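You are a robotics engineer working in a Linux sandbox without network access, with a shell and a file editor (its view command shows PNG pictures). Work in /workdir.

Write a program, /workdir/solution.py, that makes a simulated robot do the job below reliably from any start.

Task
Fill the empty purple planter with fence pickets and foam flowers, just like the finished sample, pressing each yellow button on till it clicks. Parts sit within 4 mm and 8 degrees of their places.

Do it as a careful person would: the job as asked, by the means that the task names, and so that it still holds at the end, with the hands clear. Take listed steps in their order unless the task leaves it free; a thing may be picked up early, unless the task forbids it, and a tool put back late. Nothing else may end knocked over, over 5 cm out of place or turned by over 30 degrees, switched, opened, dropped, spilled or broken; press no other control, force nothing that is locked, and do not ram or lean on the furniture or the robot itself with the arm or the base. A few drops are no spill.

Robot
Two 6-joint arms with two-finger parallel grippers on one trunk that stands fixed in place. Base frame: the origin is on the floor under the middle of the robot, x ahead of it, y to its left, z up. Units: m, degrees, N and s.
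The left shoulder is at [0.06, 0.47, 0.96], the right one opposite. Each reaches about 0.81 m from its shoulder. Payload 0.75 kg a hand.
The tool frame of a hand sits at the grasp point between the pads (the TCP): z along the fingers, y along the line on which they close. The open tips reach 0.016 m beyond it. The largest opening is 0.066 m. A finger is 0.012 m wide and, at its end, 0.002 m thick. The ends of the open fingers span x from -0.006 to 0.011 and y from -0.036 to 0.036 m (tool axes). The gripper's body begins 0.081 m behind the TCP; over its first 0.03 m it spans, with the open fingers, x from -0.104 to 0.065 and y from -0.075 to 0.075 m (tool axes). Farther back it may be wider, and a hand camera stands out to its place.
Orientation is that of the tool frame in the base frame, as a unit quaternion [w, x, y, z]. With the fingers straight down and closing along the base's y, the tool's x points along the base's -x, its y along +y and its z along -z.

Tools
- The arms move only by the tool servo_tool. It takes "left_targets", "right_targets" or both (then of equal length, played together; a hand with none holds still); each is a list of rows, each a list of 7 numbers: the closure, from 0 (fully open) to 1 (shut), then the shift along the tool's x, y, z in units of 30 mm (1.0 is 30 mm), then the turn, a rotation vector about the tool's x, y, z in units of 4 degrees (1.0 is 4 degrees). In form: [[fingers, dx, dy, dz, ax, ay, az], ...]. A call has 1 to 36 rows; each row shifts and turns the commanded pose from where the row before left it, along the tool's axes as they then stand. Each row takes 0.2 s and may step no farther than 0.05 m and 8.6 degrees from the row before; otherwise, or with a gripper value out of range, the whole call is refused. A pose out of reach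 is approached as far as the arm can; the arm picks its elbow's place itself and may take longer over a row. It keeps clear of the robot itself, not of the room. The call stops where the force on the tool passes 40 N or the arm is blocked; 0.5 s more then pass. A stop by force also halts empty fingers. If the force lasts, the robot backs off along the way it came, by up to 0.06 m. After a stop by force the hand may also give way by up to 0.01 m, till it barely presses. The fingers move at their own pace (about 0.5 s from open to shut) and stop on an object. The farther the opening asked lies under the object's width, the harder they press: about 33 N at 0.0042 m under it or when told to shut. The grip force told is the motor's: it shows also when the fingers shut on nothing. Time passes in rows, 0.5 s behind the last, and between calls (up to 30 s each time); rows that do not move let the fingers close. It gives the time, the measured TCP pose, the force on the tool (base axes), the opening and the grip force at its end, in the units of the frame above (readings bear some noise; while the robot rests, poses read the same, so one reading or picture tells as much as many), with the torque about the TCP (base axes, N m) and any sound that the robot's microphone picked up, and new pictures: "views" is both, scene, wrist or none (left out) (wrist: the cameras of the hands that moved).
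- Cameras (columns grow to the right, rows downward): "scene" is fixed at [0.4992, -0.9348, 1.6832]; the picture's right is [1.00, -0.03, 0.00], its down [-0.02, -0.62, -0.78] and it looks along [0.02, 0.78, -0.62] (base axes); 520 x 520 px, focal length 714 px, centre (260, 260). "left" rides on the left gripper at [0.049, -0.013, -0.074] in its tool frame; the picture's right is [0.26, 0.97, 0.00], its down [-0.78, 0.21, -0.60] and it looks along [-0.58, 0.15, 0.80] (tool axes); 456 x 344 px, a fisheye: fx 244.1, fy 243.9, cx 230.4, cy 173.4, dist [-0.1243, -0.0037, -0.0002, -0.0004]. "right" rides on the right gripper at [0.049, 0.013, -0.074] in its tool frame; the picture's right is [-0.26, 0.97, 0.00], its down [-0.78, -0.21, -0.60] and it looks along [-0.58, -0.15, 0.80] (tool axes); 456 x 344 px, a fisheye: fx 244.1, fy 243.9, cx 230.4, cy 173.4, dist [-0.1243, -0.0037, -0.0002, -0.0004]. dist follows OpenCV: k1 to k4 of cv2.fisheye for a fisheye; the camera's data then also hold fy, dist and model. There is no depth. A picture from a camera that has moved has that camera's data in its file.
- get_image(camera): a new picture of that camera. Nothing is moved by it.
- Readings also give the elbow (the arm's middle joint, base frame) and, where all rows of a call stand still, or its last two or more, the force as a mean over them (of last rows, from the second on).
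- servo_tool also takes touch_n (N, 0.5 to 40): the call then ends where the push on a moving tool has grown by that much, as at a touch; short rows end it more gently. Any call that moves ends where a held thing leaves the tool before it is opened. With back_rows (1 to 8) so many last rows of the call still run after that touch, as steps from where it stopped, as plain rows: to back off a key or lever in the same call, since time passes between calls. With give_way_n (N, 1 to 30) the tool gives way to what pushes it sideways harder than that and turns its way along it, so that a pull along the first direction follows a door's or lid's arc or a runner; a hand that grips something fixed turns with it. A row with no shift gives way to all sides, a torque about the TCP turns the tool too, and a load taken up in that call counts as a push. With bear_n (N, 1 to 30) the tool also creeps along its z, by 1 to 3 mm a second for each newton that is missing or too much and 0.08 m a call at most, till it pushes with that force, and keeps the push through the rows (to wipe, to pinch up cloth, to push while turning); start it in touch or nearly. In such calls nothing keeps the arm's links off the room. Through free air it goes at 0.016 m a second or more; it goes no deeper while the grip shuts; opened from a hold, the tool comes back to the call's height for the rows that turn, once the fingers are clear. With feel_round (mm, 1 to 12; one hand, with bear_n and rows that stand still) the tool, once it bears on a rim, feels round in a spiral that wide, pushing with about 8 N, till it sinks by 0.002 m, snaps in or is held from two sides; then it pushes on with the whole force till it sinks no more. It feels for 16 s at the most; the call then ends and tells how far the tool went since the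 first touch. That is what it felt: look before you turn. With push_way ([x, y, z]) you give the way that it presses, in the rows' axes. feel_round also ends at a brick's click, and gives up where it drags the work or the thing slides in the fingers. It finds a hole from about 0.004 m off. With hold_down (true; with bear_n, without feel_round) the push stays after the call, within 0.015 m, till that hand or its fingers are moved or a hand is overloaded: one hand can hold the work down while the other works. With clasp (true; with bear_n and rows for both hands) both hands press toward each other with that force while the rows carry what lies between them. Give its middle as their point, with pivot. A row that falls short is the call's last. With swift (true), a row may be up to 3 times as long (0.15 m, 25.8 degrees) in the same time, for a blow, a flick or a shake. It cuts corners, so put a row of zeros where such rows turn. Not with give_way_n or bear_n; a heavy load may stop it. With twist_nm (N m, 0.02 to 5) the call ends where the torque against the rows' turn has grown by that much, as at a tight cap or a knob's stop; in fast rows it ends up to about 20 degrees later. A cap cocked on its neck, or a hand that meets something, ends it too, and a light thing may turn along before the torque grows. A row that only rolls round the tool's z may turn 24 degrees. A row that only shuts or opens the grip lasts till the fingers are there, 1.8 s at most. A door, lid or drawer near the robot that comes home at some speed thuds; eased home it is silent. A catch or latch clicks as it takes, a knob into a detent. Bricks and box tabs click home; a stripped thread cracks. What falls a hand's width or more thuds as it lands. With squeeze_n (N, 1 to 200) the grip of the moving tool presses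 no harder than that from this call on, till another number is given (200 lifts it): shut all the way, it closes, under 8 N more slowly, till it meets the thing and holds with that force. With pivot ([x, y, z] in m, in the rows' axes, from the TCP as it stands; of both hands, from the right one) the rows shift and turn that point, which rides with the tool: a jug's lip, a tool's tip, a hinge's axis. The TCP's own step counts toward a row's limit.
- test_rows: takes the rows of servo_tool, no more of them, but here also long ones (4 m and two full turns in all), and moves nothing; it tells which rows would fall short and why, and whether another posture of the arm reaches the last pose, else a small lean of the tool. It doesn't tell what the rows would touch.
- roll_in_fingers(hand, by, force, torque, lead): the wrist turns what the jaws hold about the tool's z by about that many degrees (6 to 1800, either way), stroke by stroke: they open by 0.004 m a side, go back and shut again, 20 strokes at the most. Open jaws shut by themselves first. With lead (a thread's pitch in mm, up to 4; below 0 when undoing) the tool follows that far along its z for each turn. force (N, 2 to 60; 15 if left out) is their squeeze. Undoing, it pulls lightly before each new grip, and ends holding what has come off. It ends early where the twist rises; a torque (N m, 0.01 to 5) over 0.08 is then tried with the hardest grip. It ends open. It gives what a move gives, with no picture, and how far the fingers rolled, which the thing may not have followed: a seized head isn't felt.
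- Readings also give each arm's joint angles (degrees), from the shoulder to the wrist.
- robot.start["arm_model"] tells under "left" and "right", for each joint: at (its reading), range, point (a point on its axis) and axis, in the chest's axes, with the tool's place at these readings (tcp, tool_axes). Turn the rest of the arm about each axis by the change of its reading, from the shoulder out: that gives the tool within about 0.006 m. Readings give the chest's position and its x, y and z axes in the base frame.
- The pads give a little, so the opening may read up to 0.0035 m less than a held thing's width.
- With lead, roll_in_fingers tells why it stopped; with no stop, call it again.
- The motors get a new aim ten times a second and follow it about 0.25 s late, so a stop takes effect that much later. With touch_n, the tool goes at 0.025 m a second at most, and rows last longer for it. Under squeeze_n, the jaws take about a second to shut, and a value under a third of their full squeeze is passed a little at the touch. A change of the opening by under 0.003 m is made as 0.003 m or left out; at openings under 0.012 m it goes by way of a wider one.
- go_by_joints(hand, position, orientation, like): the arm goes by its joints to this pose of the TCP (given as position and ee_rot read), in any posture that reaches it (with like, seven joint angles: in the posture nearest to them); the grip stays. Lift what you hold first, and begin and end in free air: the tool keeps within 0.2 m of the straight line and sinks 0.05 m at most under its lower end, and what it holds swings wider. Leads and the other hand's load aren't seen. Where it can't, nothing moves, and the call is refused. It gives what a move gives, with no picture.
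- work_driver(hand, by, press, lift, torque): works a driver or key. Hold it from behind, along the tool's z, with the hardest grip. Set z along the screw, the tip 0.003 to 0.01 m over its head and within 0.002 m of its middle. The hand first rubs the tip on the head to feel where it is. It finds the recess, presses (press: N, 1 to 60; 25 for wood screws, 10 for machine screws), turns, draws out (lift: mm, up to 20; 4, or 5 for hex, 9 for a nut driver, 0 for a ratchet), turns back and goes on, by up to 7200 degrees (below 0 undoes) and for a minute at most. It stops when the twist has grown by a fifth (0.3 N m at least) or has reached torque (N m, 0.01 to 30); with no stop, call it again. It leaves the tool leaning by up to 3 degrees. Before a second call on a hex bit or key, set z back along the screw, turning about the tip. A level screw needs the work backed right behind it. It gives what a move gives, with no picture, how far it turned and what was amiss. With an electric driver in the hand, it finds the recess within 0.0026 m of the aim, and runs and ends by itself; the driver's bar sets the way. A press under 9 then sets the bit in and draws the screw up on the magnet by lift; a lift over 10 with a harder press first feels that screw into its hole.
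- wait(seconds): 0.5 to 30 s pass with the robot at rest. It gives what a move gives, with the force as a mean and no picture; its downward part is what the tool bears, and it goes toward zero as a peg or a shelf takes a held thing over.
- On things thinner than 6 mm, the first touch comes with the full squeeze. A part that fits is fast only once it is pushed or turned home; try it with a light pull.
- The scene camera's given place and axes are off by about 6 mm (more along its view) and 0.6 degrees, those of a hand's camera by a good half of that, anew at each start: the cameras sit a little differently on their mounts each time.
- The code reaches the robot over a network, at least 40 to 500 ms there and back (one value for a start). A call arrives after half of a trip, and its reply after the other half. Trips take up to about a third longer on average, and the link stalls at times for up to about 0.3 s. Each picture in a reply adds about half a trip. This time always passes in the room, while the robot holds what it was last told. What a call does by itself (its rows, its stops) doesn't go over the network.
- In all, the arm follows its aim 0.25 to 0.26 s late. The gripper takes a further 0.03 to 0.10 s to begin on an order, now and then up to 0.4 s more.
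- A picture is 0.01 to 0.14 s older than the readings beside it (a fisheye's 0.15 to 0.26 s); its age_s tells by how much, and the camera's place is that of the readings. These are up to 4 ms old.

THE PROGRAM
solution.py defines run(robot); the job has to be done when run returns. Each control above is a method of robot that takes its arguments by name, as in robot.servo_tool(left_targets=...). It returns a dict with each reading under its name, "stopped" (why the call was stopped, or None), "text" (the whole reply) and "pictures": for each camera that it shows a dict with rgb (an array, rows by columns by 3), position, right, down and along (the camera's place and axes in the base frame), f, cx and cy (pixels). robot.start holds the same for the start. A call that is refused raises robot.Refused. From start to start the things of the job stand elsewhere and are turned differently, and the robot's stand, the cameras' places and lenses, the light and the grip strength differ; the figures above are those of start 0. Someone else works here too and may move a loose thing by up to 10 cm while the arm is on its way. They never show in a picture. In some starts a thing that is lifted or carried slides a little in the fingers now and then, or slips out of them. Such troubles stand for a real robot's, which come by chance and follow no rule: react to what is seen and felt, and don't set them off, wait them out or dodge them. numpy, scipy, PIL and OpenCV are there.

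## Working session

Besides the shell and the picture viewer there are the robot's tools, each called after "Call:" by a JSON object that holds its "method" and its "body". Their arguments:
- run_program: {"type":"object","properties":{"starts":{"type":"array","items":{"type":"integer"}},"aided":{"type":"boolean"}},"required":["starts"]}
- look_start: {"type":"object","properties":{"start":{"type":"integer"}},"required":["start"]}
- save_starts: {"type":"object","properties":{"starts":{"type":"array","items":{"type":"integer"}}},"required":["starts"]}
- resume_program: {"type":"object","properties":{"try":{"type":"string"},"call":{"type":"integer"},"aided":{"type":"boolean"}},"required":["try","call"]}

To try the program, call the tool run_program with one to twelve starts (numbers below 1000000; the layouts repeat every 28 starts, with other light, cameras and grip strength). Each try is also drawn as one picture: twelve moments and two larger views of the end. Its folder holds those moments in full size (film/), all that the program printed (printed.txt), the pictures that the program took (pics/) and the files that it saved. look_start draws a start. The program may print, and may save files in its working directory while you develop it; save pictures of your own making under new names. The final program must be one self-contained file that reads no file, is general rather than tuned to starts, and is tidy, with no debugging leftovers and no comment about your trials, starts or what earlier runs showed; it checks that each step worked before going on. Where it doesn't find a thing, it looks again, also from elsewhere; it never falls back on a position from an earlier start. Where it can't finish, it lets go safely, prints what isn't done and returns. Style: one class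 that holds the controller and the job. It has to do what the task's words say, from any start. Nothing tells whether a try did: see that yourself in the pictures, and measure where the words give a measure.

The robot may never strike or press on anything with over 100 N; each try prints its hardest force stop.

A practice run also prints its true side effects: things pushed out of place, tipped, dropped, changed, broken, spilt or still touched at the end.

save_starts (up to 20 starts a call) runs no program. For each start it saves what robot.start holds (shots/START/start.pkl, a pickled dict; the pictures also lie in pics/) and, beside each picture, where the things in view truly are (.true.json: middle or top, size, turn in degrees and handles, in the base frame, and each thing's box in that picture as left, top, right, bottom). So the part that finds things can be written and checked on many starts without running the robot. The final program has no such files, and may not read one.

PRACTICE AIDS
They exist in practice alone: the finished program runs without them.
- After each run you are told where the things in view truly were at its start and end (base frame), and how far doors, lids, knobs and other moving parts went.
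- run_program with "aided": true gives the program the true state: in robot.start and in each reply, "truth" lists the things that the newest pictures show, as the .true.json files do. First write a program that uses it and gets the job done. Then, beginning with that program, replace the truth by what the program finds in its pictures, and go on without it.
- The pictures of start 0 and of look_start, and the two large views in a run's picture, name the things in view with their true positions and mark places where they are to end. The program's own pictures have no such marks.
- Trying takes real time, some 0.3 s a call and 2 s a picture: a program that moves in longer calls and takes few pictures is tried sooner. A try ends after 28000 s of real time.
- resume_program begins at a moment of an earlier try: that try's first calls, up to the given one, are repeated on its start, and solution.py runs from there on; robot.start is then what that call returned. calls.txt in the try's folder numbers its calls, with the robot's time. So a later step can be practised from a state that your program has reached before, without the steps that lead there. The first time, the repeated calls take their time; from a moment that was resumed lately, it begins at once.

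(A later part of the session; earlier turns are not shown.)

```bash
cd /workdir && cat src/00_head.py src/10_class.py src/20_motion.py
```

```text
"""Fills the empty planter with pickets and flowers so that it matches the sample.

Lengths are in millimetres and angles in radians; poses are 4 x 4 matrices.
"""
from functools import lru_cache
from itertools import islice, permutations, product
from types import SimpleNamespace as Record

import cv2
import numpy as np
from scipy.ndimage import gaussian_filter, gaussian_filter1d, map_coordinates
from scipy.spatial.transform import Rotation
import pickle, time, traceback  #DBG

DEG = np.pi / 180
UP = np.array([0.0, 0.0, 1.0])
HANDS = ("left", "right")

# The arms.
SHOULDERS = {"left": np.array([60.0, 470, 960]), "right": np.array([60.0, -470, 960])}
JOINT_SIGNS = {"left": np.array([-1, 1, 1, -1, 1, -1]), "right": np.ones(6)}
UPPER_ARM, ELBOW_KINK = np.hypot(300, 60), np.arctan2(60, 300)
FOREARM, WRIST_TO_TCP = 300.0, 199.7
JOINT_LOW = np.array([-150, -95, 28, -120, 18, -166]) * DEG
JOINT_HIGH = np.array([150, 66.5, 165, 120, 120, 166]) * DEG
JOINT_ENDS = np.array([[-173, -102, 17, -173, -103, -173], [173, 69.3, 176, 173, 125, 173]]) * DEG
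FRICTION_LAG = np.array([0.17, 1.22, 0.5, 0.2, 0.3, 0.28]) * DEG
FRICTION_SAMPLES = FRICTION_LAG + np.outer([-1.3, -0.5, 0, 0.5, 1.3], [0.05, 0.16, 0.14, 0.08, 0.1, 0.08]) * DEG
SHOULDER_STIFFNESS = 5300 / DEG  # N mm per radian
FULL_OPENING = 66.0

# The outline of a finger in the tool frame, with y counted from its gripping face.
FINGER_TIP = np.array([[8.8, 0.66, 17.4], [-1.1, 0.17, 16.3]])
FINGER_FAR, FINGER_NEAR = np.array([-17.2, 4.5, -30]), np.array([13.9, 11.7, -8])
FINGER_ROOT = np.array([[x, y, -52] for x in (-25, 28) for y in (5, 30)])
PAD_X, TIP_Z = 3.9, 16.5

# The hand's bulky parts as boxes in the tool frame: the rail, two cameras and the wrist.
HAND_BOXES = np.array([[(-22, -75, -98), (22, 75, -70)], [(40, -23, -95), (66, 23, -66)],
                       [(-104, -25, -135), (-50, 25, -81)], [(-35, -35, -235), (35, 35, -98)]], float)
HAND_CORNERS = np.array([corner for box in HAND_BOXES for corner in product(*box.T)])

# The things of the job. A rack's frame is in the middle of its top, a part's at its foot.
TABLE = 760.0
SAFE_HEIGHT = TABLE + 158
RACKS = {
    "planter": Record(size=(180, 70, 36), colour="lavender", hole_y=-12, slot_y=24, hole_depth=24, slot_depth=24),
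    "holder": Record(size=(190, 80, 22), colour="wood", hole_y=-22, slot_y=20, hole_depth=19, slot_depth=16),
}
HOLE_X, SLOT_X = (-55, 0, 55), (-67.5, -22.5, 22.5, 67.5)
LEAF = np.array([(6.1, -14.0), (10.4, -19.5), (13, -21.4), (24.9, -20.8), (17.8, -13.7), (15, -12.3)])
PICKETS = {"short picket": (100, "blue"), "tall picket": (125, "white")}
STEMS = {"short stem": (73, "green"), "medium stem": (95, "green"), "tall stem": (120, "green")}
BLOSSOMS = {"red blossom": (8, "red"), "orange blossom": (8, "orange"), "pink blossom": (8, "pink")}
STICKS = {**PICKETS, **STEMS}
PARTS = {**STICKS, **BLOSSOMS, "button": (12, "yellow"), "pin": (7, "green")}
PIN, BLOSSOM_WIDTH = 15, 42
WORK_AREA, MAP_STEP = ((150, 700), (-450, 680)), 2

BLUR = 0.4
PLANTER_WARMTH = 0.935  # red over blue on its top in neutral light

# Colour classes: ranges of hue, saturation and value.
COLOURS = {
    "lavender": ((246, 326), (0.14, 0.7), (0.1, 2)),
    "wood": ((15, 42), (0.2, 0.9), (0.1, 2)),
    "green": ((52, 162), (0.16, 2), (0.04, 2)),
    "blue": ((198, 245), (0.14, 0.8), (0.1, 2)),
    "white": ((-175, 185), (-1, 0.34), (0.22, 2)),
    "red": ((-16, 9), (0.63, 2), (0.42, 2)),
    "orange": ((14, 37), (0.48, 2), (0.55, 2)),
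    "pink": ((-46, -12), (0.33, 0.68), (0.58, 2)),
    "yellow": ((34, 68), (0.45, 2), (0.2, 2)),
    "dark": ((-175, 185), (-1, 2), (-1, 0.2)),
    "dull": ((-175, 185), (-1, 0.3), (-1, 0.55)),
    "glare": ((-175, 185), (-1, 0.22), (0.8, 2)),
}
FADING = {"planter": 1, "short picket": 45, **dict.fromkeys(STEMS, 18)}  # up to these heights the colour may fade


# ---------------------------------------------------------------- geometry

def unit(vectors):
    return vectors / np.maximum(np.linalg.norm(vectors, axis=-1, keepdims=True), 1e-12)


def spin(vector):
    return Rotation.from_rotvec(vector).as_matrix()


def about(axis, angles):
    """Rotation matrices about the axis with that number."""
    angles = np.asarray(angles, float)
    first, second = (axis + 1) % 3, (axis + 2) % 3
    matrix = np.zeros(angles.shape + (3, 3))
    matrix[..., axis, axis] = 1
    matrix[..., first, first] = matrix[..., second, second] = np.cos(angles)
    matrix[..., second, first] = np.sin(angles)
    matrix[..., first, second] = -np.sin(angles)
    return matrix


def frame(rotation=np.eye(3), origin=(0, 0, 0)):
    origin = np.asarray(origin, float)
    pose = np.zeros(np.broadcast_shapes(rotation.shape[:-2], origin.shape[:-1]) + (4, 4))
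    pose[..., :3, :3], pose[..., :3, 3], pose[..., 3, 3] = rotation, origin, 1
    return pose


def flat_pose(x, y, z, yaw):
    return frame(about(2, yaw), np.stack(np.broadcast_arrays(x, y, z), -1))


def invert(pose):
    rotation = np.swapaxes(pose[..., :3, :3], -1, -2)
    return frame(rotation, -np.einsum("...ij,...j->...i", rotation, pose[..., :3, 3]))


def apply(pose, points):
    return np.asarray(points, float) @ np.swapaxes(pose[..., :3, :3], -1, -2) + (
        pose[:3, 3] if pose.ndim == 2 else pose[..., None, :3, 3])


def shifted(pose, shift):
    return frame(pose[..., :3, :3], pose[..., :3, 3] + shift)


def nudged(pose, twist):
    """The pose shifted and turned about its own origin, both along its parent's axes."""
    return frame(spin(twist[3:]) @ pose[:3, :3], pose[:3, 3] + twist[:3])


def twist_between(start, end):
    turn = Rotation.from_matrix(end[:3, :3] @ start[:3, :3].T).as_rotvec()
    return np.r_[end[:3, 3] - start[:3, 3], turn]


def yaw_of(pose):
    return np.arctan2(pose[1, 0], pose[0, 0])


def turned(pose, turn, pivot):
    """The pose turned about a point by a rotation vector (or by each of several)."""
    rotation = spin(turn)
    return frame(rotation, pivot - rotation @ pivot) @ pose


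def tool_rotation(heading, tilt):
    """Fingers down, leaning by tilt toward heading, with the camera on the lower side."""
    return about(2, heading) @ about(1, -np.asarray(tilt, float)) @ np.diag([-1.0, 1, -1])


def spread(shift, turn, axes=np.eye(3), lever=(0, 0, 0)):
    """A pose's covariance from standard deviations (mm, degrees) along the given axes.

    The lever leads from the point that the pose turns about to its origin."""
    root = np.kron(np.eye(2), axes) * np.r_[np.ones(3) * shift, np.ones(3) * turn * DEG]
    root[:3] += np.cross(root[3:].T, lever).T
    return root @ root.T


# ---------------------------------------------------------------- kinematics

PARKING = {"left": frame(tool_rotation(0.25, 0), (340, 545, 1080)), "right": frame(tool_rotation(-0.25, 0), (340, -545, 1080))}


def arm_chain(hand, joints):
    """The elbow, the wrist, the tool's pose and the six joint axes."""
    joints = np.asarray(joints, float)
    waist = about(2, joints[..., 0])
    elbow = SHOULDERS[hand] + (waist @ about(1, joints[..., 1] + ELBOW_KINK))[..., 2] * UPPER_ARM
    forearm = waist @ about(1, joints[..., 1] + joints[..., 2])
    wrist = elbow + forearm[..., 2] * FOREARM
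    rolled = forearm @ about(2, joints[..., 3])
    tool = rolled @ about(1, joints[..., 4]) @ about(2, joints[..., 5])
    axes = [waist[..., 2], waist[..., 1], waist[..., 1], forearm[..., 2], rolled[..., 1], tool[..., 2]]
    return elbow, wrist, frame(tool, wrist + tool[..., 2] * WRIST_TO_TCP), axes


def tool_pose(hand, joints):
    return arm_chain(hand, joints)[2]


def joints_for(hand, pose):
    """The joint angles for a tool pose; out of reach the elbow comes out straight."""
    rotation = pose[..., :3, :3]
    x, y, z = np.moveaxis(pose[..., :3, 3] - rotation[..., 2] * WRIST_TO_TCP - SHOULDERS[hand], -1, 0)
    waist, radius = np.arctan2(y, x), np.hypot(x, y)
    cosine = np.clip((radius ** 2 + z ** 2 - UPPER_ARM ** 2 - FOREARM ** 2) / (2 * UPPER_ARM * FOREARM), -1, 1)
    bend = np.arccos(cosine)
    lean = np.arctan2(radius, z) - np.arctan2(FOREARM * np.sin(bend), UPPER_ARM + FOREARM * cosine)
    rest = np.swapaxes(about(2, waist) @ about(1, lean + bend), -1, -2) @ rotation
    return np.stack([waist, lean - ELBOW_KINK, bend + ELBOW_KINK, np.arctan2(rest[..., 1, 2], rest[..., 0, 2]),
                     np.arccos(np.clip(rest[..., 2, 2], -1, 1)), np.arctan2(rest[..., 2, 1], -rest[..., 2, 0])], -1)


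def arm_jacobian(hand, joints, point):
    """How a point that rides with the tool shifts and turns with each joint."""
    elbow, wrist, _, axes = arm_chain(hand, joints)
    pivots = np.array([SHOULDERS[hand], SHOULDERS[hand], elbow, wrist, wrist, wrist])
    return np.c_[np.cross(axes, point - pivots), axes].T


def gravity_lead(hand, joints):
    """By how much the command has to lead the joints to bear the arm's weight."""
    reach = np.linalg.norm((arm_chain(hand, joints)[1] - SHOULDERS[hand])[:2]) / 100 - 5
    return np.array([0, min(-0.8 - 0.36 * reach, -0.3), max(0.28 + 0.25 * reach, 0.1), 0, 0, 0]) * DEG


# ---------------------------------------------------------------- shapes

def ring(radius, z, centre=(0, 0), count=20):
    angles = np.arange(count) * 2 * np.pi / count
    return np.c_[centre[0] + radius * np.cos(angles), centre[1] + radius * np.sin(angles), np.full(count, z)]


def lathe(*profile, centre=(0, 0)):
    return np.vstack([ring(radius, z, centre) for radius, z in profile])


def petal_centres():
    return ring(15, 0, count=6)[:, [1, 0]]


@lru_cache(None)
def pieces_of(kind, sunk=0):
    """The convex pieces of a thing, as corner points, without the part that is sunk in a rack."""
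    if kind in RACKS:
        length, width, height = RACKS[kind].size
        return [np.array([(a * (length / 2 - x), b * (width / 2 - y), z) for a, b in product((-1, 1), repeat=2)
                          for x, y in ((0, 3), (0.9, 0.9), (3, 0)) for z in (0, -height)])]
    top = PARTS[kind][0]
    if kind in PICKETS:
        outline = [(-10, sunk), (10, sunk), (10, top - 11), (0, top), (-10, top - 11)]
        return [np.array([(x, y, z) for x, z in outline for y in (-2, 2)], float)]
    if kind in STEMS:
        collar = top - PIN
        return [lathe((4, sunk), (4, collar - 6.5)), lathe((4, collar - 6.5), (8, collar - 1), (8, collar)),
                lathe((2, collar), (2, top - 3), (0.8, top))]
    if kind == "pin":  # as far as it stands out of a blossom
        return [lathe((2, 0), (2, top - 3), (0.8, top))]
    if kind in BLOSSOMS:
        return [lathe((8, 0), (8, top), centre=centre) for centre in petal_centres()] + [lathe((13, 0), (13, top))]
    return [lathe((7, 0), (8.5, 1.5), (8.5, 7.5), (7.3, 10), (5, 11.6), (2, top))]


@lru_cache(None)
def markings_of(kind):
    """Outlines on a thing's top; they have its colour to their right when seen from above."""
    if kind in BLOSSOMS:
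        arcs = [centre + 8 * np.c_[np.cos(angles), np.sin(angles)] for centre in petal_centres()
                for angles in [np.arctan2(*centre[::-1]) + np.linspace(96, -96, 11) * DEG]]
        return [ring(2.9, PARTS[kind][0]), np.c_[np.vstack(arcs), np.full(66, PARTS[kind][0])]]
    if kind not in RACKS:
        return []
    leaf, rack = np.c_[LEAF, np.zeros(len(LEAF))], RACKS[kind]
    slot = np.array([(-10.6, -2.6, 0), (10.6, -2.6, 0), (10.6, 2.6, 0), (-10.6, 2.6, 0)])
    leaves = [side + (x, 0, 0) for x in HOLE_X for side in (leaf, leaf[::-1] * (-1, 1, 1))]
    return ([ring(4.6, 0, (x, rack.hole_y)) for x in HOLE_X] + [slot + (x, rack.slot_y, 0) for x in SLOT_X]
            + (leaves if kind == "planter" else []))


def spins_of(kind):
    """The turns about its own axis after which a part looks the same."""
    count = 2 if kind in PICKETS else 6 if kind in BLOSSOMS else 24
    return frame(about(2, np.arange(count) * 2 * np.pi / count))


def lying_pose(kind, x, y, yaw):
    """The pose of a part on the table; a stick lies with its middle there and its top toward yaw."""
    if kind not in STICKS:
        return flat_pose(x, y, TABLE, yaw)
    length = PARTS[kind][0]
    rise, height = (4 / (length - PIN), 4) if kind in STEMS else (0, 2)
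    rotation = about(2, yaw + np.pi / 2) @ about(0, np.pi / 2 - rise)
    return frame(rotation, np.array([x, y, TABLE + height]) - rotation[:, 2] * (length / 2, length / 2, 0))


def is_propped(kind, pose):
    """Whether a loose part lies otherwise than flat on the table."""
    return pose[2, 3] > TABLE + 7 or abs(pose[2, 2] - (kind not in STICKS)) > 0.09


def is_upright(pose):
    return pose[2, 2] > 0.9


# ---------------------------------------------------------------- grasps and room for the hand

def grasp(heading, tilt, pad, height, width, cost):
    """A grasp in a part's frame that puts a point of the pads on the part's axis, at that height."""
    rotation = tool_rotation(heading * DEG, tilt * DEG)
    pad = np.array([pad[0], 0.0, pad[1]])
    return Record(pose=frame(rotation, height * UP - rotation @ pad), pad=pad, width=width,
                  opening=max(width + 13, 24 * (width == 8)), cost=cost + 1.2 * (min(tilt, 80) / 35) ** 2)


def tip_grasp(heading, tilt, lowest, width, cost=0.0):
    """A grasp with the very ends of the fingers, which reach down to that height."""
    sine, cosine = np.sin(tilt * DEG), np.cos(tilt * DEG)
    return grasp(heading, tilt, (PAD_X + 2 * sine, 12), lowest + 5.3 * cosine + (5.6 - 2 * sine) * sine, width, cost)


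@lru_cache(None)
def grasps_of(kind):
    top, grasps = PARTS[kind][0], []
    for tilt in (0, 10, 18, 25, 31, 36, 42, 48, 56):
        sine, cosine = np.sin(tilt * DEG), np.cos(tilt * DEG)
        seen = 48 / max(sine - 0.06 * cosine, 0.1)  # held any higher, the foot is out of the picture
        if kind in PICKETS:
            grasps += [grasp(0, tilt, (PAD_X, 9), min(top - 22, seen), 4, 9.0),
                       grasp(90, tilt, (PAD_X, 9), min(top - 25, seen), 20, 0.0)]
        elif kind in STEMS:
            grasps.append(tip_grasp(0, tilt, top - PIN + 1.5, 4))
            height = min(top - PIN - (12 + 8 * cosine + 2.7 * sine) / max(sine - 0.34 * cosine, 0.1), seen)
            if height > 42:  # the shaft, with the collar behind the fingers
                grasps.append(grasp(0, tilt, (PAD_X, 9), height, 8, 0.5))
        elif tilt < 45:
            grasps.append(tip_grasp(90, tilt, 1.2, BLOSSOM_WIDTH) if kind in BLOSSOMS else tip_grasp(0, tilt, 1.3, 17))
    if kind in STICKS:  # for a stick that has fallen
        heading, width, height = (90, 20, 56) if kind in PICKETS else (0, 8, min(56, top - PIN - 33))
        grasps += [grasp(heading, tilt, (1, 14.5), height, width, 3.0) if height > 35
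                   else tip_grasp(0, tilt, top - PIN + 1.5, 4, 3.0) for tilt in (56, 64)]
        grasps += [grasp(heading, 90, (PAD_X, 15), share * top, width, 0.0) for share in (0.44, 0.25, 0.6)]
        grasps += [grasp(heading, tilt, (PAD_X, 16), share * top, width, 2.0) for tilt in (108, 126) for share in (0.44, 0.25)]
    return grasps


def bulk_of(kind, pose):
< truncated lines 330-942 >
... for x, y, yaw, _ in islice(sightings([view], [screens], kind, 0.25), 4):
            if near is not None and np.linalg.norm(near[:2] - (x, y)) > 170:
                continue
            flips = []
            for flip in (0, np.pi):
                tries = [best_shift(view, kind, flat_pose(x, y, TABLE + RACKS[kind].size[2], turn),
                                    grid(28, 20, 0, step=4) @ about(2, turn).T, screens)
                         for turn in yaw + flip + np.arange(-12, 13, 4) * DEG]
                start = max(tries, key=lambda found: found.score).pose
                flips.append(fit_edges(view, kind, start, prior, screens, reaches=(7, 5, 3, 2, 2)))
            fits.append(max(flips, key=lambda fit: fit.share))
            fits[-1].prior = prior
        for other in self.racks.values():
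            if other is not rack:
                fits = [fit for fit in fits if gaps_to_rack(apply(fit.pose, grid(75, 25, 0, step=25) - 20 * UP),
                                                            other.kind, self.pose_of(other)).min() > 0]
        return sorted((fit for fit in fits if fit.count >= 50), key=lambda fit: -fit.share)

    def adopt(self, view, rack, fit):
        """Takes a fit for a rack, wherever that was believed to be."""
        state, cov = self.state.copy(), self.cov.copy()
        self.state[rack.place] = *fit.pose[:2, 3], yaw_of(fit.pose)
        self.cov[rack.place] = self.cov[:, rack.place] = 0
        self.loosen(rack, 60, 30)
        if self.learn(view, rack, fit, fit.prior):
            return True
        self.state, self.cov = state, cov
        self.place_camera(view)
        return False

    def refind(self, view, rack):
        """Looks for a rack around the place where it was expected."""
        pose = self.pose_of(rack)
        fits = [fit for fit in self.rack_candidates(view, rack, pose[:3, 3])
                if np.linalg.norm(fit.pose[:2, 3] - pose[:2, 3]) < 150 and fit.pose[:2, 0] @ pose[:2, 0] > 0.3]
        for fit in fits[:1]:
            if fit.share > 0.85 and self.learn(view, rack, fit, fit.prior):
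                return True
            state = self.state.copy()
            self.state[rack.place] = *fit.pose[:2, 3], yaw_of(fit.pose)
            screens = self.screens(view)
            self.state = state
            again = fit_edges(view, rack.kind, fit.pose, fit.prior, screens, reaches=(3, 2, 2))
            again.prior = fit.prior
            self.say("  refind", fit.share, again.share, again.count, again.pose[:3, 3] - pose[:3, 3])  #DBG
            if again.share > 0.75 and again.count >= 40:
                return self.learn(view, rack, again, fit.prior) or self.adopt(view, rack, again)
        return False

    # ------------------------------------------------------------ motion

    def send(self, hand, commands=(), still=0, **options):
        """Plays commanded poses as rows, then rows at rest. Returns the reply."""
        arm, rows, before = self.arms[hand], [], self.arms[hand].joints
        if hasattr(self, "dropper"):  #DBG
            self.dropper(hand)  #DBG
        for pose in commands:
            pose = tool_pose(hand, np.clip(joints_for(hand, pose), *JOINT_ENDS))
            step = twist_between(np.eye(4), invert(arm.command) @ pose)
            count = int(max(np.linalg.norm(step[:3]) / 48, np.linalg.norm(step[3:]) / (8.3 * DEG))) + 1
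            for share in np.arange(count) / count:
                shift = spin(step[3:] * share).T @ step[:3] / count
                rows.append([arm.closure, *shift / 30, *step[3:] / count / (4 * DEG)])
            arm.command = pose
        rows = np.array(rows + [[arm.closure] + [0] * 6] * still, float).tolist()
        for first in range(0, len(rows), 36):
            reply = self.robot.servo_tool(**{hand + "_targets": rows[first:first + 36]}, views="none", **options)
            self.absorb_readings(reply)
            self.clicks += "snap" in reply["text"] or "click" in reply["text"]
            self.log.append(dict(reply, hand=hand, command=arm.command, sense=arm.sense.copy(), options=options, state=self.state.copy()))  #DBG
            notes = [line for line in reply["text"].split("\n") if not line.startswith(("left_", "right_", "chest", "t:", "stops so", "left joints", "right joints"))]  #DBG
            if notes:  #DBG
                self.say("   >>", *notes)  #DBG
            if "commanded pose is now the measured" in reply["text"]:
                arm.command, arm.sense, arm.adrift = self.read_pose(reply, hand), np.zeros(6), False
            elif reply["stopped"] or "out of reach" in reply["text"]:  # where the command has ended isn't told
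                arm.command, arm.sense, arm.adrift = self.resting_command(hand), np.zeros(6), True
                reply = dict(reply, stopped=reply["stopped"] or "out of reach")
            if reply["stopped"]:
                if arm.held and "left the tool" in reply["stopped"]:
                    raise self.lose(arm.held)
                break
        # A joint that has moved trails its command by its friction, which tells the middle of its dead band.
        lead, moves = self.lead(hand), arm.joints - before
        trust = 0.75 * np.clip(abs(moves) / (0.13 * DEG) - 0.5, 0, 1) * (not reply["stopped"])
        arm.middle = arm.middle + trust * (lead - np.sign(moves) * FRICTION_LAG - arm.middle)
        arm.middle = np.clip(arm.middle, lead - FRICTION_LAG, lead + FRICTION_LAG)
        return reply

    def lead(self, hand):
        """How far the command is ahead of the joints, beyond what their load takes."""
        arm = self.arms[hand]
        return joints_for(hand, arm.command) - arm.joints - gravity_lead(hand, arm.joints)

    def resting_command(self, hand):
        """The command under which the arm stays where it is and presses on nothing."""
        arm = self.arms[hand]
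        return tool_pose(hand, arm.joints + gravity_lead(hand, arm.joints) + arm.bias)

    def anchor(self, hand):
        """Makes the commanded pose a known one again; the hand has to be in free air."""
        arm = self.arms[hand]
        pose = self.resting_command(hand)
        try:
            reply = self.robot.go_by_joints(hand=hand, position=(pose[:3, 3] / 1000).tolist(),
                                            orientation=np.roll(Rotation.from_matrix(pose[:3, :3]).as_quat(), 1).tolist(),
                                            like=np.insert(arm.joints * JOINT_SIGNS[hand] / DEG, 2, 0).tolist())
        except self.robot.Refused as refusal:
            self.say("NOTE anchor refused", refusal)  #DBG
            return
        self.say("NOTE anchored", reply["text"][:0], twist_between(pose, self.read_pose(reply, hand)) * np.r_[1, 1, 1, [1 / DEG] * 3])  #DBG
        self.absorb_readings(reply)
        arm.command, arm.adrift = pose, bool(reply["stopped"])
        arm.bias = arm.middle = arm.sense = np.zeros(6)

    def follow(self, hand, path, learn=True, **options):
        """Moves through true joint angles, leading each joint by what its friction holds it back."""
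        arm, errors = self.arms[hand], self.joint_errors(hand)
        reached, moved, commands = self.true_joints(hand), np.zeros(6, bool), []
        aim = joints_for(hand, arm.command)
        for joints in path:
            going = abs(joints - reached) > 0.04 * DEG
            arm.sense = np.where(going, np.sign(joints - reached), arm.sense)
            reached, moved = np.where(going, joints, reached), moved | going
            aim = np.where(going, joints - errors + gravity_lead(hand, joints) + arm.bias + arm.sense * FRICTION_LAG, aim)
            commands.append(tool_pose(hand, aim))
        reply = self.send(hand, commands, **options)
        if learn and not reply["stopped"]:
            bias = np.clip(self.lead(hand) - arm.sense * FRICTION_LAG, -2 * DEG, 2 * DEG)
            arm.bias = np.where(moved, arm.bias + 0.35 * (bias - arm.bias), arm.bias)
        return reply

    def straight(self, hand, start, end, step=25.0):
        """Joint angles along a straight move of the tool."""
        twist = twist_between(start, end)
        count = int(max(np.linalg.norm(twist[:3]) / step, np.linalg.norm(twist[3:]) / (6 * DEG))) + 1
        return joints_for(hand, np.array([nudged(start, twist * (row + 1) / count) for row in range(count)]))

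    def reachable(self, hand, pose):
        """A tool pose, leant if need be about the foot of what the hand holds."""
        held = self.arms[hand].held
        return within_reach(hand, pose, (pose @ held.pose if held else pose)[:3, 3])

    def glide(self, hand, goal, step=25.0, **options):
        return self.follow(hand, self.straight(hand, self.tool(hand), self.reachable(hand, goal), step), **options)

    def arc(self, hand, point):
        """How a point of the tool moves for each millimetre that the shoulder alone lifts it.

        Along this way the arm moves most truly, as the other joints can rest."""
        way = arm_jacobian(hand, self.true_joints(hand), apply(self.tool(hand), point))[:3, 1]
        return way / way[2]

    def metric(self, hand, point, slack):
        """Weighs a miss, with less weight along the shoulder's arc."""
        way = unit(self.arc(hand, point))
        return np.eye(3) - (1 - slack) * np.outer(way, way)

    def inch(self, hand, point, target, slack=1.0, **options):
        """One small shift of the command that is meant to bring a point of the tool to a target.

        A joint follows its command only once that leads it by more than its friction."""
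        arm, joints, here = self.arms[hand], self.true_joints(hand), apply(self.tool(hand), point)
        lead = self.lead(hand) - arm.middle
        ahead, behind = np.maximum(FRICTION_SAMPLES - lead, 0), np.minimum(-FRICTION_SAMPLES - lead, 0)
        aim, metric, best = joints_for(hand, arm.command), self.metric(hand, point, slack), target - here
        effects = metric @ arm_jacobian(hand, joints, here)[:3]
        for span in (14, 3.5, 0.9, 0.25):
            shifts = best + grid(5, 5, 5, step=1) * span / 5
            steps = joints_for(hand, shifted(arm.command, shifts)) - aim
            turns = steps[:, None] - np.clip(steps[:, None], behind, ahead)
            misses = metric @ (here - target) + turns.mean(1) @ effects.T
            costs = np.sum(misses ** 2, 1) + 0.6 * turns.var(1) @ np.sum(effects ** 2, 0) + 0.001 * np.sum(shifts ** 2, 1)
            index = np.argmin(costs + 30 * np.maximum(21 - (aim + steps)[:, 2] / DEG, 0))  # the elbow stays bent
            best = shifts[index]
        arm.sense = np.clip((lead + steps[index]) / FRICTION_LAG, -1, 1)
        return self.send(hand, [shifted(arm.command, best)], **options)

    def settle(self, hand, point, target, tolerance, tries, slack=0.3):
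        """Inches on till a point of the tool is near its target or bears on something; returns how far off it is."""
        misses = []
        while True:
            off = apply(self.tool(hand), point) - target
            misses.append(np.linalg.norm(self.metric(hand, point, slack) @ off))
            if len(misses) > 1 and off[2] > 0 and self.arms[hand].force[2] > 18:
                self.say("NOTE bears", off, self.arms[hand].force)  #DBG
                self.relax(hand)
                return misses[-1]
            if misses[-1] < tolerance or misses[-1] > min(misses) + 7 or len(misses) > tries:
                return misses[-1]
            self.require(self.inch(hand, point, target, slack))

    @staticmethod
    def swing(hand, start, end):
        """Joint angles along a move in which all joints turn evenly."""
        poses = tool_pose(hand, np.linspace(start, end, 9))
        twists = np.array([twist_between(*pair) for pair in zip(poses, poses[1:])])
        shift, turn = np.linalg.norm(twists.reshape(-1, 2, 3), axis=2).sum(0)
        return np.linspace(start, end, int(max(shift / 32, turn / (6.5 * DEG), abs(end - start).max() / (9 * DEG))) + 2)[1:]

    def lowest_point(self, hand, tool):
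        """The lowest point of the hand and of what it holds, with the tool at that pose."""
        arm = self.arms[hand]
        points = hand_points(arm.opening)
        if arm.held:
            points = np.vstack([points, apply(arm.held.pose, np.vstack(pieces_of(arm.held.kind)))])
        points = apply(tool, points)
        return points[np.argmin(points[:, 2])]

    def ascent(self, hand, pose):
        """Tool poses from this one straight up to the safe height, leaning where the reach ends."""
        poses, rise = [self.reachable(hand, pose)], 0.0
        while (missing := SAFE_HEIGHT - self.lowest_point(hand, poses[-1])[2]) > 1 and rise < 300:
            rise += min(missing, 12 + rise / 2, 28)
            poses.append(self.reachable(hand, shifted(pose, rise * UP)))
        return poses

    def travel(self, hand, goal):
        """Goes up to the safe height, across, and down to a tool pose."""
        arm, other = self.arms[hand], HANDS[hand == "left"]
        if not self.arms[other].parked and goal is not PARKING[hand]:
            self.travel(other, PARKING[other])
        arm.parked = False
        for _ in range(3):
            if arm.adrift:
                self.follow(hand, joints_for(hand, np.array(self.ascent(hand, self.tool(hand)))), learn=False, still=2)
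                self.anchor(hand)
            up, down = (joints_for(hand, np.array(self.ascent(hand, pose))) for pose in (self.tool(hand), goal))
            across = [joints_for(hand, self.ascent(hand, tool_pose(hand, joints))[-1])
                      for joints in self.swing(hand, up[-1], down[-1])]
            if not self.follow(hand, [*up[1:], up[-1], *across, *down[::-1]], still=2)["stopped"]:
                arm.adrift |= np.linalg.norm(self.tool(hand)[:3, 3] - tool_pose(hand, down[0])[:3, 3]) > 28
                if not arm.adrift:
                    arm.parked = goal is PARKING[hand]
                    return
                self.say("NOTE adrift", (self.true_joints(hand) - down[0]) / DEG)  #DBG
            self.check_hold(hand)
        raise Setback("the %s arm doesn't get there" % hand)

    def approach(self, hand, goal):
        """Goes to a tool pose, directly if that is nearly above or below the tool."""
        twist = twist_between(self.tool(hand), goal)
        if np.linalg.norm(twist[:2]) > 14 or np.linalg.norm(twist[3:]) > 12 * DEG:
            self.travel(hand, goal)
        else:
            self.require(self.glide(hand, goal, step=6, still=1))

    @staticmethod
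    def require(reply):
        if reply["stopped"]:
            raise Setback("the arm was stopped: %s" % reply["stopped"])

    def relax(self, hand):
        """Takes the push off the tool without lifting it."""
        self.send(hand, [self.resting_command(hand)], still=1)
        self.arms[hand].sense = np.zeros(6)

    def grip(self, hand, opening, **options):
        self.arms[hand].closure = float(np.clip(1 - opening / FULL_OPENING, 0, 1))
        return self.send(hand, still=4, **options)
```

Call:
{"method": "run_program", "body": {"starts": [232,233,218,236,237,238], "aided": true}}

```text
start 232: the program ran to its end; ended at 1156 s after 877 calls; force stops 0; side effects: none; picture: runs/033_start232/film.png
truly, at the start (base frame, m): doll planter middle [0.453, 0.09, 0.778], turned -96.0 degrees; short fence picket middle [0.488, -0.153, 0.816], turned -90.0 degrees; tall fence picket middle [0.487, -0.198, 0.828], turned -90.0 degrees; tall fence picket middle [0.487, -0.063, 0.828], turned -90.0 degrees; short fence picket middle [0.488, -0.108, 0.816], turned -90.0 degrees; medium flower stem middle [0.449, -0.131, 0.81], turned -90.0 degrees; foam blossom middle [0.383, -0.064, 0.764], turned 137.0 degrees; tall flower stem middle [0.449, -0.186, 0.823], turned -90.0 degrees; foam blossom middle [0.287, 0.085, 0.764], turned -50.0 degrees; short flower stem middle [0.449, -0.076, 0.799], turned -90.0 degrees; foam blossom middle [0.289, 0.239, 0.764], turned 29.0 degrees; flower button middle [0.289, 0.01, 0.766], turned -51.0 degrees; flower button middle [0.284, -0.132, 0.766], turned -155.0 degrees; flower button middle [0.294, -0.035, 0.766], turned 147.0 degrees; stick holder middle [0.471, -0.131, 0.771], turned -90.0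 degrees; glue gun trigger middle [0.594, -0.063, 0.775], slid to -0.0 (shut 0.0, open 0.01)
truly, at the end (base frame, m): doll planter middle [0.453, 0.091, 0.778], turned -96.0 degrees; short fence picket middle [0.469, 0.022, 0.822], turned -97.0 degrees; tall fence picket middle [0.474, 0.066, 0.834], turned -96.0 degrees; tall fence picket middle [0.479, 0.111, 0.834], turned -96.0 degrees; short fence picket middle [0.484, 0.155, 0.822], turned -96.0 degrees; medium flower stem middle [0.445, 0.147, 0.82], turned 9.0 degrees; foam blossom middle [0.444, 0.147, 0.856], turned -156.0 degrees; tall flower stem middle [0.44, 0.092, 0.832], turned -23.0 degrees; foam blossom middle [0.44, 0.092, 0.881], turned -37.0 degrees; short flower stem middle [0.435, 0.038, 0.808], turned -67.0 degrees; foam blossom middle [0.434, 0.038, 0.834], turned -36.0 degrees; flower button middle [0.44, 0.092, 0.891], turned -62.0 degrees; flower button middle [0.435, 0.038, 0.844], turned 128.0 degrees; flower button middle [0.443, 0.147, 0.866], turned 169.0 degrees; sample planter middle [0.405, 0.299, 0.829], turned -76.0 degrees; foam strip middle [0.579, 0.465, 0.761], turned -91.0 degrees
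truly, parts that move: glue gun trigger slides from 0 (shut) to 10 (open) mm: -0 at the start, -0 to -0 on the way, -0 at the end; punch lever turns from 0 (shut) to 20 (open) degrees: -0 at the start, -0 to -0 on the way, -0 at the end; glue gun switch slides from 0 (shut) to 9 (open) mm: 0 at the start, 0 to 0 on the way, 0 at the end; punch catch drawer slides from 0 (shut) to 62 (open) mm: 0 at the start, 0 to 0 on the way, 0 at the end; punch ram slides from 0 (shut) to 22 (open) mm: 22 at the start, 22 to 22 on the way, 22 at the end; right desk drawer slides from 0 (shut) to 320 (open) mm: 0 at the start, 0 to 0 on the way, 0 at the end

start 233: the program ran to its end; ended at 1159 s after 779 calls; force stops 0; side effects: none; picture: runs/033_start233/film.png
truly, at the start (base frame, m): doll planter middle [0.451, 0.14, 0.778], turned 88.0 degrees; short fence picket middle [0.452, -0.153, 0.816], turned -77.0 degrees; tall fence picket middle [0.462, -0.197, 0.828], turned -77.0 degrees; tall fence picket middle [0.431, -0.066, 0.828], turned -77.0 degrees; short fence picket middle [0.442, -0.109, 0.816], turned -77.0 degrees; medium flower stem middle [0.409, -0.14, 0.81], turned -77.0 degrees; foam blossom middle [0.271, 0.111, 0.764], turned -47.0 degrees; tall flower stem middle [0.422, -0.194, 0.823], turned -77.0 degrees; foam blossom middle [0.344, 0.152, 0.764], turned -43.0 degrees; short flower stem middle [0.397, -0.087, 0.799], turned -77.0 degrees; foam blossom middle [0.281, 0.293, 0.764], turned -149.0 degrees; flower button middle [0.336, 0.011, 0.766], turned -43.0 degrees; flower button middle [0.301, -0.085, 0.766], turned 43.0 degrees; flower button middle [0.333, -0.174, 0.766], turned -33.0 degrees; stick holder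 middle [0.431, -0.135, 0.771], turned -77.0 degrees; sample planter middle [0.417, 0.381, 0.829], turned -107.0 degrees
truly, at the end (base frame, m): doll planter middle [0.451, 0.14, 0.778], turned 88.0 degrees; short fence picket middle [0.426, 0.073, 0.822], turned -92.0 degrees; tall fence picket middle [0.425, 0.119, 0.834], turned -92.0 degrees; tall fence picket middle [0.428, 0.163, 0.834], turned -92.0 degrees; short fence picket middle [0.431, 0.208, 0.822], turned -92.0 degrees; medium flower stem middle [0.461, 0.085, 0.82], turned -17.0 degrees; foam blossom middle [0.462, 0.086, 0.856], turned 87.0 degrees; tall flower stem middle [0.463, 0.139, 0.832], turned -35.0 degrees; foam blossom middle [0.463, 0.139, 0.881], turned 88.0 degrees; foam blossom middle [0.465, 0.195, 0.834], turned -152.0 degrees; flower button middle [0.465, 0.195, 0.844], turned 20.0 degrees; flower button middle [0.463, 0.139, 0.891], turned 48.0 degrees; flower button middle [0.462, 0.085, 0.866], turned -115.0 degrees; sample planter middle [0.417, 0.381, 0.829], turned -107.0 degrees; foam strip middle [0.583, 0.52, 0.761], turned -95.0 degrees; foam strip middle [0.579, 0.465, 0.761], turned -91.0 degrees
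truly, parts that move: glue gun trigger slides from 0 (shut) to 10 (open) mm: -0 at the start, -0 to -0 on the way, -0 at the end; punch lever turns from 0 (shut) to 20 (open) degrees: -0 at the start, -0 to -0 on the way, -0 at the end; punch catch drawer slides from 0 (shut) to 62 (open) mm: 0 at the start, 0 to 0 on the way, 0 at the end; punch ram slides from 0 (shut) to 22 (open) mm: 22 at the start, 22 to 22 on the way, 22 at the end; right desk drawer slides from 0 (shut) to 320 (open) mm: 0 at the start, 0 to 0 on the way, 0 at the end

start 218: the program ran to its end; ended at 937 s after 756 calls; force stops 0; side effects: none; picture: runs/033_start218/film.png
truly, at the start (base frame, m): doll planter middle [0.457, 0.086, 0.778], turned -73.0 degrees; short fence picket middle [0.457, -0.146, 0.816], turned -91.0 degrees; tall fence picket middle [0.456, -0.191, 0.828], turned -91.0 degrees; tall fence picket middle [0.459, -0.056, 0.828], turned -91.0 degrees; short fence picket middle [0.459, -0.101, 0.816], turned -91.0 degrees; medium flower stem middle [0.419, -0.122, 0.81], turned -91.0 degrees; foam blossom middle [0.346, 0.106, 0.764], turned 109.0 degrees; tall flower stem middle [0.418, -0.177, 0.823], turned -91.0 degrees; foam blossom middle [0.259, 0.056, 0.764], turned 121.0 degrees; short flower stem middle [0.42, -0.067, 0.799], turned -91.0 degrees; foam blossom middle [0.304, 0.215, 0.764], turned 143.0 degrees; flower button middle [0.321, 0.045, 0.766], turned 120.0 degrees; flower button middle [0.287, -0.051, 0.766], turned -122.0 degrees; flower button middle [0.511, -0.063, 0.766], turned -164.0 degrees; stick holder middle [0.441, -0.123, 0.771], turned -91.0 degrees; sample planter middle [0.363, 0.409, 0.829],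 turned -81.0 degrees
truly, at the end (base frame, m): doll planter middle [0.457, 0.087, 0.778], turned -72.0 degrees; short fence picket middle [0.46, 0.158, 0.822], turned -72.0 degrees; tall fence picket middle [0.489, 0.073, 0.834], turned -72.0 degrees; tall fence picket middle [0.473, 0.115, 0.834], turned -72.0 degrees; short fence picket middle [0.501, 0.03, 0.822], turned -72.0 degrees; medium flower stem middle [0.429, 0.136, 0.819], turned -22.0 degrees; foam blossom middle [0.346, 0.106, 0.764], turned 109.0 degrees; tall flower stem middle [0.446, 0.084, 0.832], turned -27.0 degrees; foam blossom middle [0.446, 0.083, 0.881], turned -71.0 degrees; short flower stem middle [0.462, 0.03, 0.808], turned -57.0 degrees; foam blossom middle [0.304, 0.215, 0.764], turned 143.0 degrees; flower button middle [0.446, 0.084, 0.891], turned 137.0 degrees; flower button middle [0.287, -0.051, 0.766], turned -122.0 degrees; flower button middle [0.511, -0.063, 0.766], turned -164.0 degrees; sample planter middle [0.363, 0.409, 0.829], turned -81.0 degrees; foam strip middle [0.583, 0.52, 0.761], turned -95.0 degrees
truly, parts that move: glue gun trigger slides from 0 (shut) to 10 (open) mm: -0 at the start, -0 to -0 on the way, -0 at the end; punch lever turns from 0 (shut) to 20 (open) degrees: -0 at the start, -0 to -0 on the way, -0 at the end; punch ram slides from 0 (shut) to 22 (open) mm: 22 at the start, 22 to 22 on the way, 22 at the end; punch catch drawer slides from 0 (shut) to 62 (open) mm: 0 at the start, 0 to 0 on the way, 0 at the end; right desk drawer slides from 0 (shut) to 320 (open) mm: 0 at the start, 0 to 0 on the way, 0 at the end
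Not done: the pink blossom at -55 mm along the planter.
Not done: the button at -55 mm along the planter.
Not done: the red blossom at +55 mm along the planter.
Not done: the button at +55 mm along the planter.

start 236: the program ran to its end; ended at 1076 s after 773 calls; force stops 0; side effects: none; picture: runs/033_start236/film.png
truly, at the start (base frame, m): doll planter middle [0.437, 0.105, 0.778], turned -90.0 degrees; short fence picket middle [0.474, -0.144, 0.816], turned -82.0 degrees; tall fence picket middle [0.479, -0.189, 0.828], turned -82.0 degrees; tall fence picket middle [0.461, -0.055, 0.828], turned -82.0 degrees; short fence picket middle [0.468, -0.099, 0.816], turned -82.0 degrees; medium flower stem middle [0.433, -0.127, 0.81], turned -82.0 degrees; foam blossom middle [0.342, 0.163, 0.764], turned 1.0 degrees; tall flower stem middle [0.44, -0.181, 0.823], turned -82.0 degrees; foam blossom middle [0.361, 0.091, 0.764], turned -2.0 degrees; short flower stem middle [0.425, -0.072, 0.799], turned -82.0 degrees; foam blossom middle [0.265, 0.152, 0.764], turned 97.0 degrees; flower button middle [0.306, -0.015, 0.766], turned -144.0 degrees; flower button middle [0.309, 0.083, 0.766], turned -98.0 degrees; flower button middle [0.351, -0.113, 0.766], turned 90.0 degrees; stick holder middle [0.454, -0.124, 0.771], turned -82.0 degrees; sample planter middle [0.419, 0.396, 0.829], turned -73.0 degrees
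truly, at the end (base frame, m): doll planter middle [0.436, 0.104, 0.778], turned -89.0 degrees; short fence picket middle [0.46, 0.172, 0.822], turned -89.0 degrees; tall fence picket middle [0.462, 0.082, 0.834], turned -89.0 degrees; tall fence picket middle [0.46, 0.127, 0.834], turned -88.0 degrees; short fence picket middle [0.461, 0.037, 0.822], turned -88.0 degrees; medium flower stem middle [0.423, 0.159, 0.819], turned -50.0 degrees; foam blossom middle [0.423, 0.158, 0.856], turned -29.0 degrees; tall flower stem middle [0.425, 0.104, 0.832], turned -15.0 degrees; foam blossom middle [0.424, 0.104, 0.881], turned -27.0 degrees; short flower stem middle [0.425, 0.049, 0.808], turned -60.0 degrees; foam blossom middle [0.425, 0.049, 0.834], turned -89.0 degrees; flower button middle [0.423, 0.159, 0.866], turned -130.0 degrees; flower button middle [0.425, 0.049, 0.844], turned -44.0 degrees; flower button middle [0.425, 0.104, 0.891], turned 111.0 degrees; sample planter middle [0.419, 0.396, 0.829], turned -73.0 degrees; foam strip middle [0.583, 0.52, 0.761], turned -95.0 degrees
truly, parts that move: glue gun trigger slides from 0 (shut) to 10 (open) mm: -0 at the start, -0 to -0 on the way, -0 at the end; punch lever turns from 0 (shut) to 20 (open) degrees: -0 at the start, -0 to -0 on the way, -0 at the end; punch ram slides from 0 (shut) to 22 (open) mm: 22 at the start, 22 to 22 on the way, 22 at the end; punch catch drawer slides from 0 (shut) to 62 (open) mm: 0 at the start, 0 to 0 on the way, 0 at the end; right desk drawer slides from 0 (shut) to 320 (open) mm: 0 at the start, 0 to 0 on the way, 0 at the end

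start 237: the program ran to its end; ended at 789 s after 618 calls; force stops 0; side effects: none; picture: runs/033_start237/film.png
truly, at the start (base frame, m): doll planter middle [0.445, -0.017, 0.778], turned -99.0 degrees; short fence picket middle [0.354, -0.264, 0.816], turned -120.0 degrees; tall fence picket middle [0.331, -0.303, 0.828], turned -120.0 degrees; tall fence picket middle [0.399, -0.186, 0.828], turned -120.0 degrees; short fence picket middle [0.377, -0.225, 0.816], turned -120.0 degrees; medium flower stem middle [0.332, -0.225, 0.81], turned -120.0 degrees; foam blossom middle [0.259, 0.031, 0.764], turned -27.0 degrees; tall flower stem middle [0.304, -0.273, 0.823], turned -120.0 degrees; foam blossom middle [0.338, -0.028, 0.764], turned -25.0 degrees; short flower stem middle [0.36, -0.178, 0.799], turned -120.0 degrees; foam blossom middle [0.341, 0.083, 0.764], turned 171.0 degrees; flower button middle [0.604, -0.284, 0.766], turned 177.0 degrees; flower button middle [0.469, 0.103, 0.766], turned -71.0 degrees; flower button middle [0.36, -0.092, 0.766], turned 65.0 degrees; sample planter middle [0.35, 0.274, 0.829], turned -101.0 degrees; stick holder middle [0.351, -0.236, 0.771], turned -120.0 degrees
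truly, at the end (base frame, m): doll planter middle [0.445, -0.017, 0.778], turned -99.0 degrees; short fence picket middle [0.46, -0.087, 0.822], turned 81.0 degrees; tall fence picket middle [0.465, -0.043, 0.834], turned -99.0 degrees; tall fence picket middle [0.473, 0.001, 0.834], turned -99.0 degrees; short fence picket middle [0.479, 0.046, 0.822], turned 82.0 degrees; medium flower stem middle [0.441, 0.039, 0.819], turned -57.0 degrees; foam blossom middle [0.441, 0.039, 0.856], turned 143.0 degrees; tall flower stem middle [0.433, -0.015, 0.832], turned -85.0 degrees; foam blossom middle [0.433, -0.014, 0.881], turned -40.0 degrees; short flower stem middle [0.424, -0.069, 0.808], turned -160.0 degrees; foam blossom middle [0.423, -0.069, 0.834], turned 81.0 degrees; flower button middle [0.441, 0.039, 0.866], turned -127.0 degrees; flower button middle [0.433, -0.015, 0.891], turned -65.0 degrees; flower button middle [0.424, -0.069, 0.844], turned 51.0 degrees; sample planter middle [0.35, 0.274, 0.829], turned -101.0 degrees; foam strip middle [0.583, 0.42, 0.761], turned -95.0 degrees
truly, parts that move: glue gun trigger slides from 0 (shut) to 10 (open) mm: -0 at the start, -0 to -0 on the way, -0 at the end; punch lever turns from 0 (shut) to 20 (open) degrees: -0 at the start, -0 to -0 on the way, -0 at the end; punch ram slides from 0 (shut) to 22 (open) mm: 22 at the start, 22 to 22 on the way, 22 at the end; punch catch drawer slides from 0 (shut) to 62 (open) mm: 0 at the start, 0 to 0 on the way, 0 at the end; glue gun switch slides from 0 (shut) to 9 (open) mm: 0 at the start, 0 to 0 on the way, 0 at the end; right desk drawer slides from 0 (shut) to 320 (open) mm: 0 at the start, 0 to 0 on the way, 0 at the end

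start 238: the program ran to its end; ended at 1227 s after 1041 calls; force stops 0; side effects: none; picture: runs/033_start238/film.png
truly, at the start (base frame, m): doll planter middle [0.517, 0.178, 0.778], turned -82.0 degrees; short fence picket middle [0.53, -0.121, 0.816], turned -90.0 degrees; tall fence picket middle [0.529, -0.166, 0.828], turned -90.0 degrees; tall fence picket middle [0.529, -0.031, 0.828], turned -90.0 degrees; short fence picket middle [0.53, -0.076, 0.816], turned -90.0 degrees; medium flower stem middle [0.491, -0.098, 0.81], turned -90.0 degrees; foam blossom middle [0.352, 0.149, 0.764], turned 134.0 degrees; tall flower stem middle [0.491, -0.153, 0.823], turned -90.0 degrees; foam blossom middle [0.338, 0.271, 0.764], turned 80.0 degrees; short flower stem middle [0.491, -0.043, 0.799], turned -90.0 degrees; foam blossom middle [0.418, 0.236, 0.764], turned -83.0 degrees; flower button middle [0.346, -0.081, 0.766], turned 40.0 degrees; flower button middle [0.427, -0.126, 0.766], turned -152.0 degrees; flower button middle [0.427, 0.083, 0.766], turned 86.0 degrees; stick holder middle [0.513, -0.098, 0.771], turned -90.0 degrees; glue dish middle [0.62, 0.155, 0.771], turned -90.0 degrees
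truly, at the end (base frame, m): doll planter middle [0.516, 0.179, 0.778], turned -81.0 degrees; short fence picket middle [0.55, 0.116, 0.822], turned -81.0 degrees; tall fence picket middle [0.536, 0.205, 0.834], turned -81.0 degrees; tall fence picket middle [0.543, 0.161, 0.834], turned -82.0 degrees; short fence picket middle [0.529, 0.249, 0.822], turned -81.0 degrees; medium flower stem middle [0.496, 0.231, 0.819], turned -36.0 degrees; foam blossom middle [0.496, 0.232, 0.856], turned -141.0 degrees; tall flower stem middle [0.504, 0.175, 0.832], turned -69.0 degrees; foam blossom middle [0.504, 0.173, 0.881], turned 98.0 degrees; short flower stem middle [0.513, 0.122, 0.808], turned -69.0 degrees; foam blossom middle [0.513, 0.122, 0.834], turned -22.0 degrees; flower button middle [0.414, 0.052, 0.768], turned 40.0 degrees; flower button middle [0.504, 0.173, 0.891], turned -165.0 degrees; flower button middle [0.496, 0.231, 0.866], turned -146.0 degrees; sample planter middle [0.437, 0.436, 0.829], turned -71.0 degrees; foam strip middle [0.629, 0.515, 0.761], turned -91.0 degrees
truly, parts that move: punch lever turns from 0 (shut) to 20 (open) degrees: -0 at the start, -0 to -0 on the way, -0 at the end; glue gun trigger slides from 0 (shut) to 10 (open) mm: -0 at the start, -0 to -0 on the way, -0 at the end; punch ram slides from 0 (shut) to 22 (open) mm: 22 at the start, 22 to 22 on the way, 22 at the end; punch catch drawer slides from 0 (shut) to 62 (open) mm: 0 at the start, 0 to 0 on the way, 0 at the end; glue gun switch slides from 0 (shut) to 9 (open) mm: 0 at the start, 0 to 0 on the way, 0 at the end; right desk drawer slides from 0 (shut) to 320 (open) mm: 0 at the start, 0 to 0 on the way, 0 at the end
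Not done: the button at +55 mm along the planter.
```

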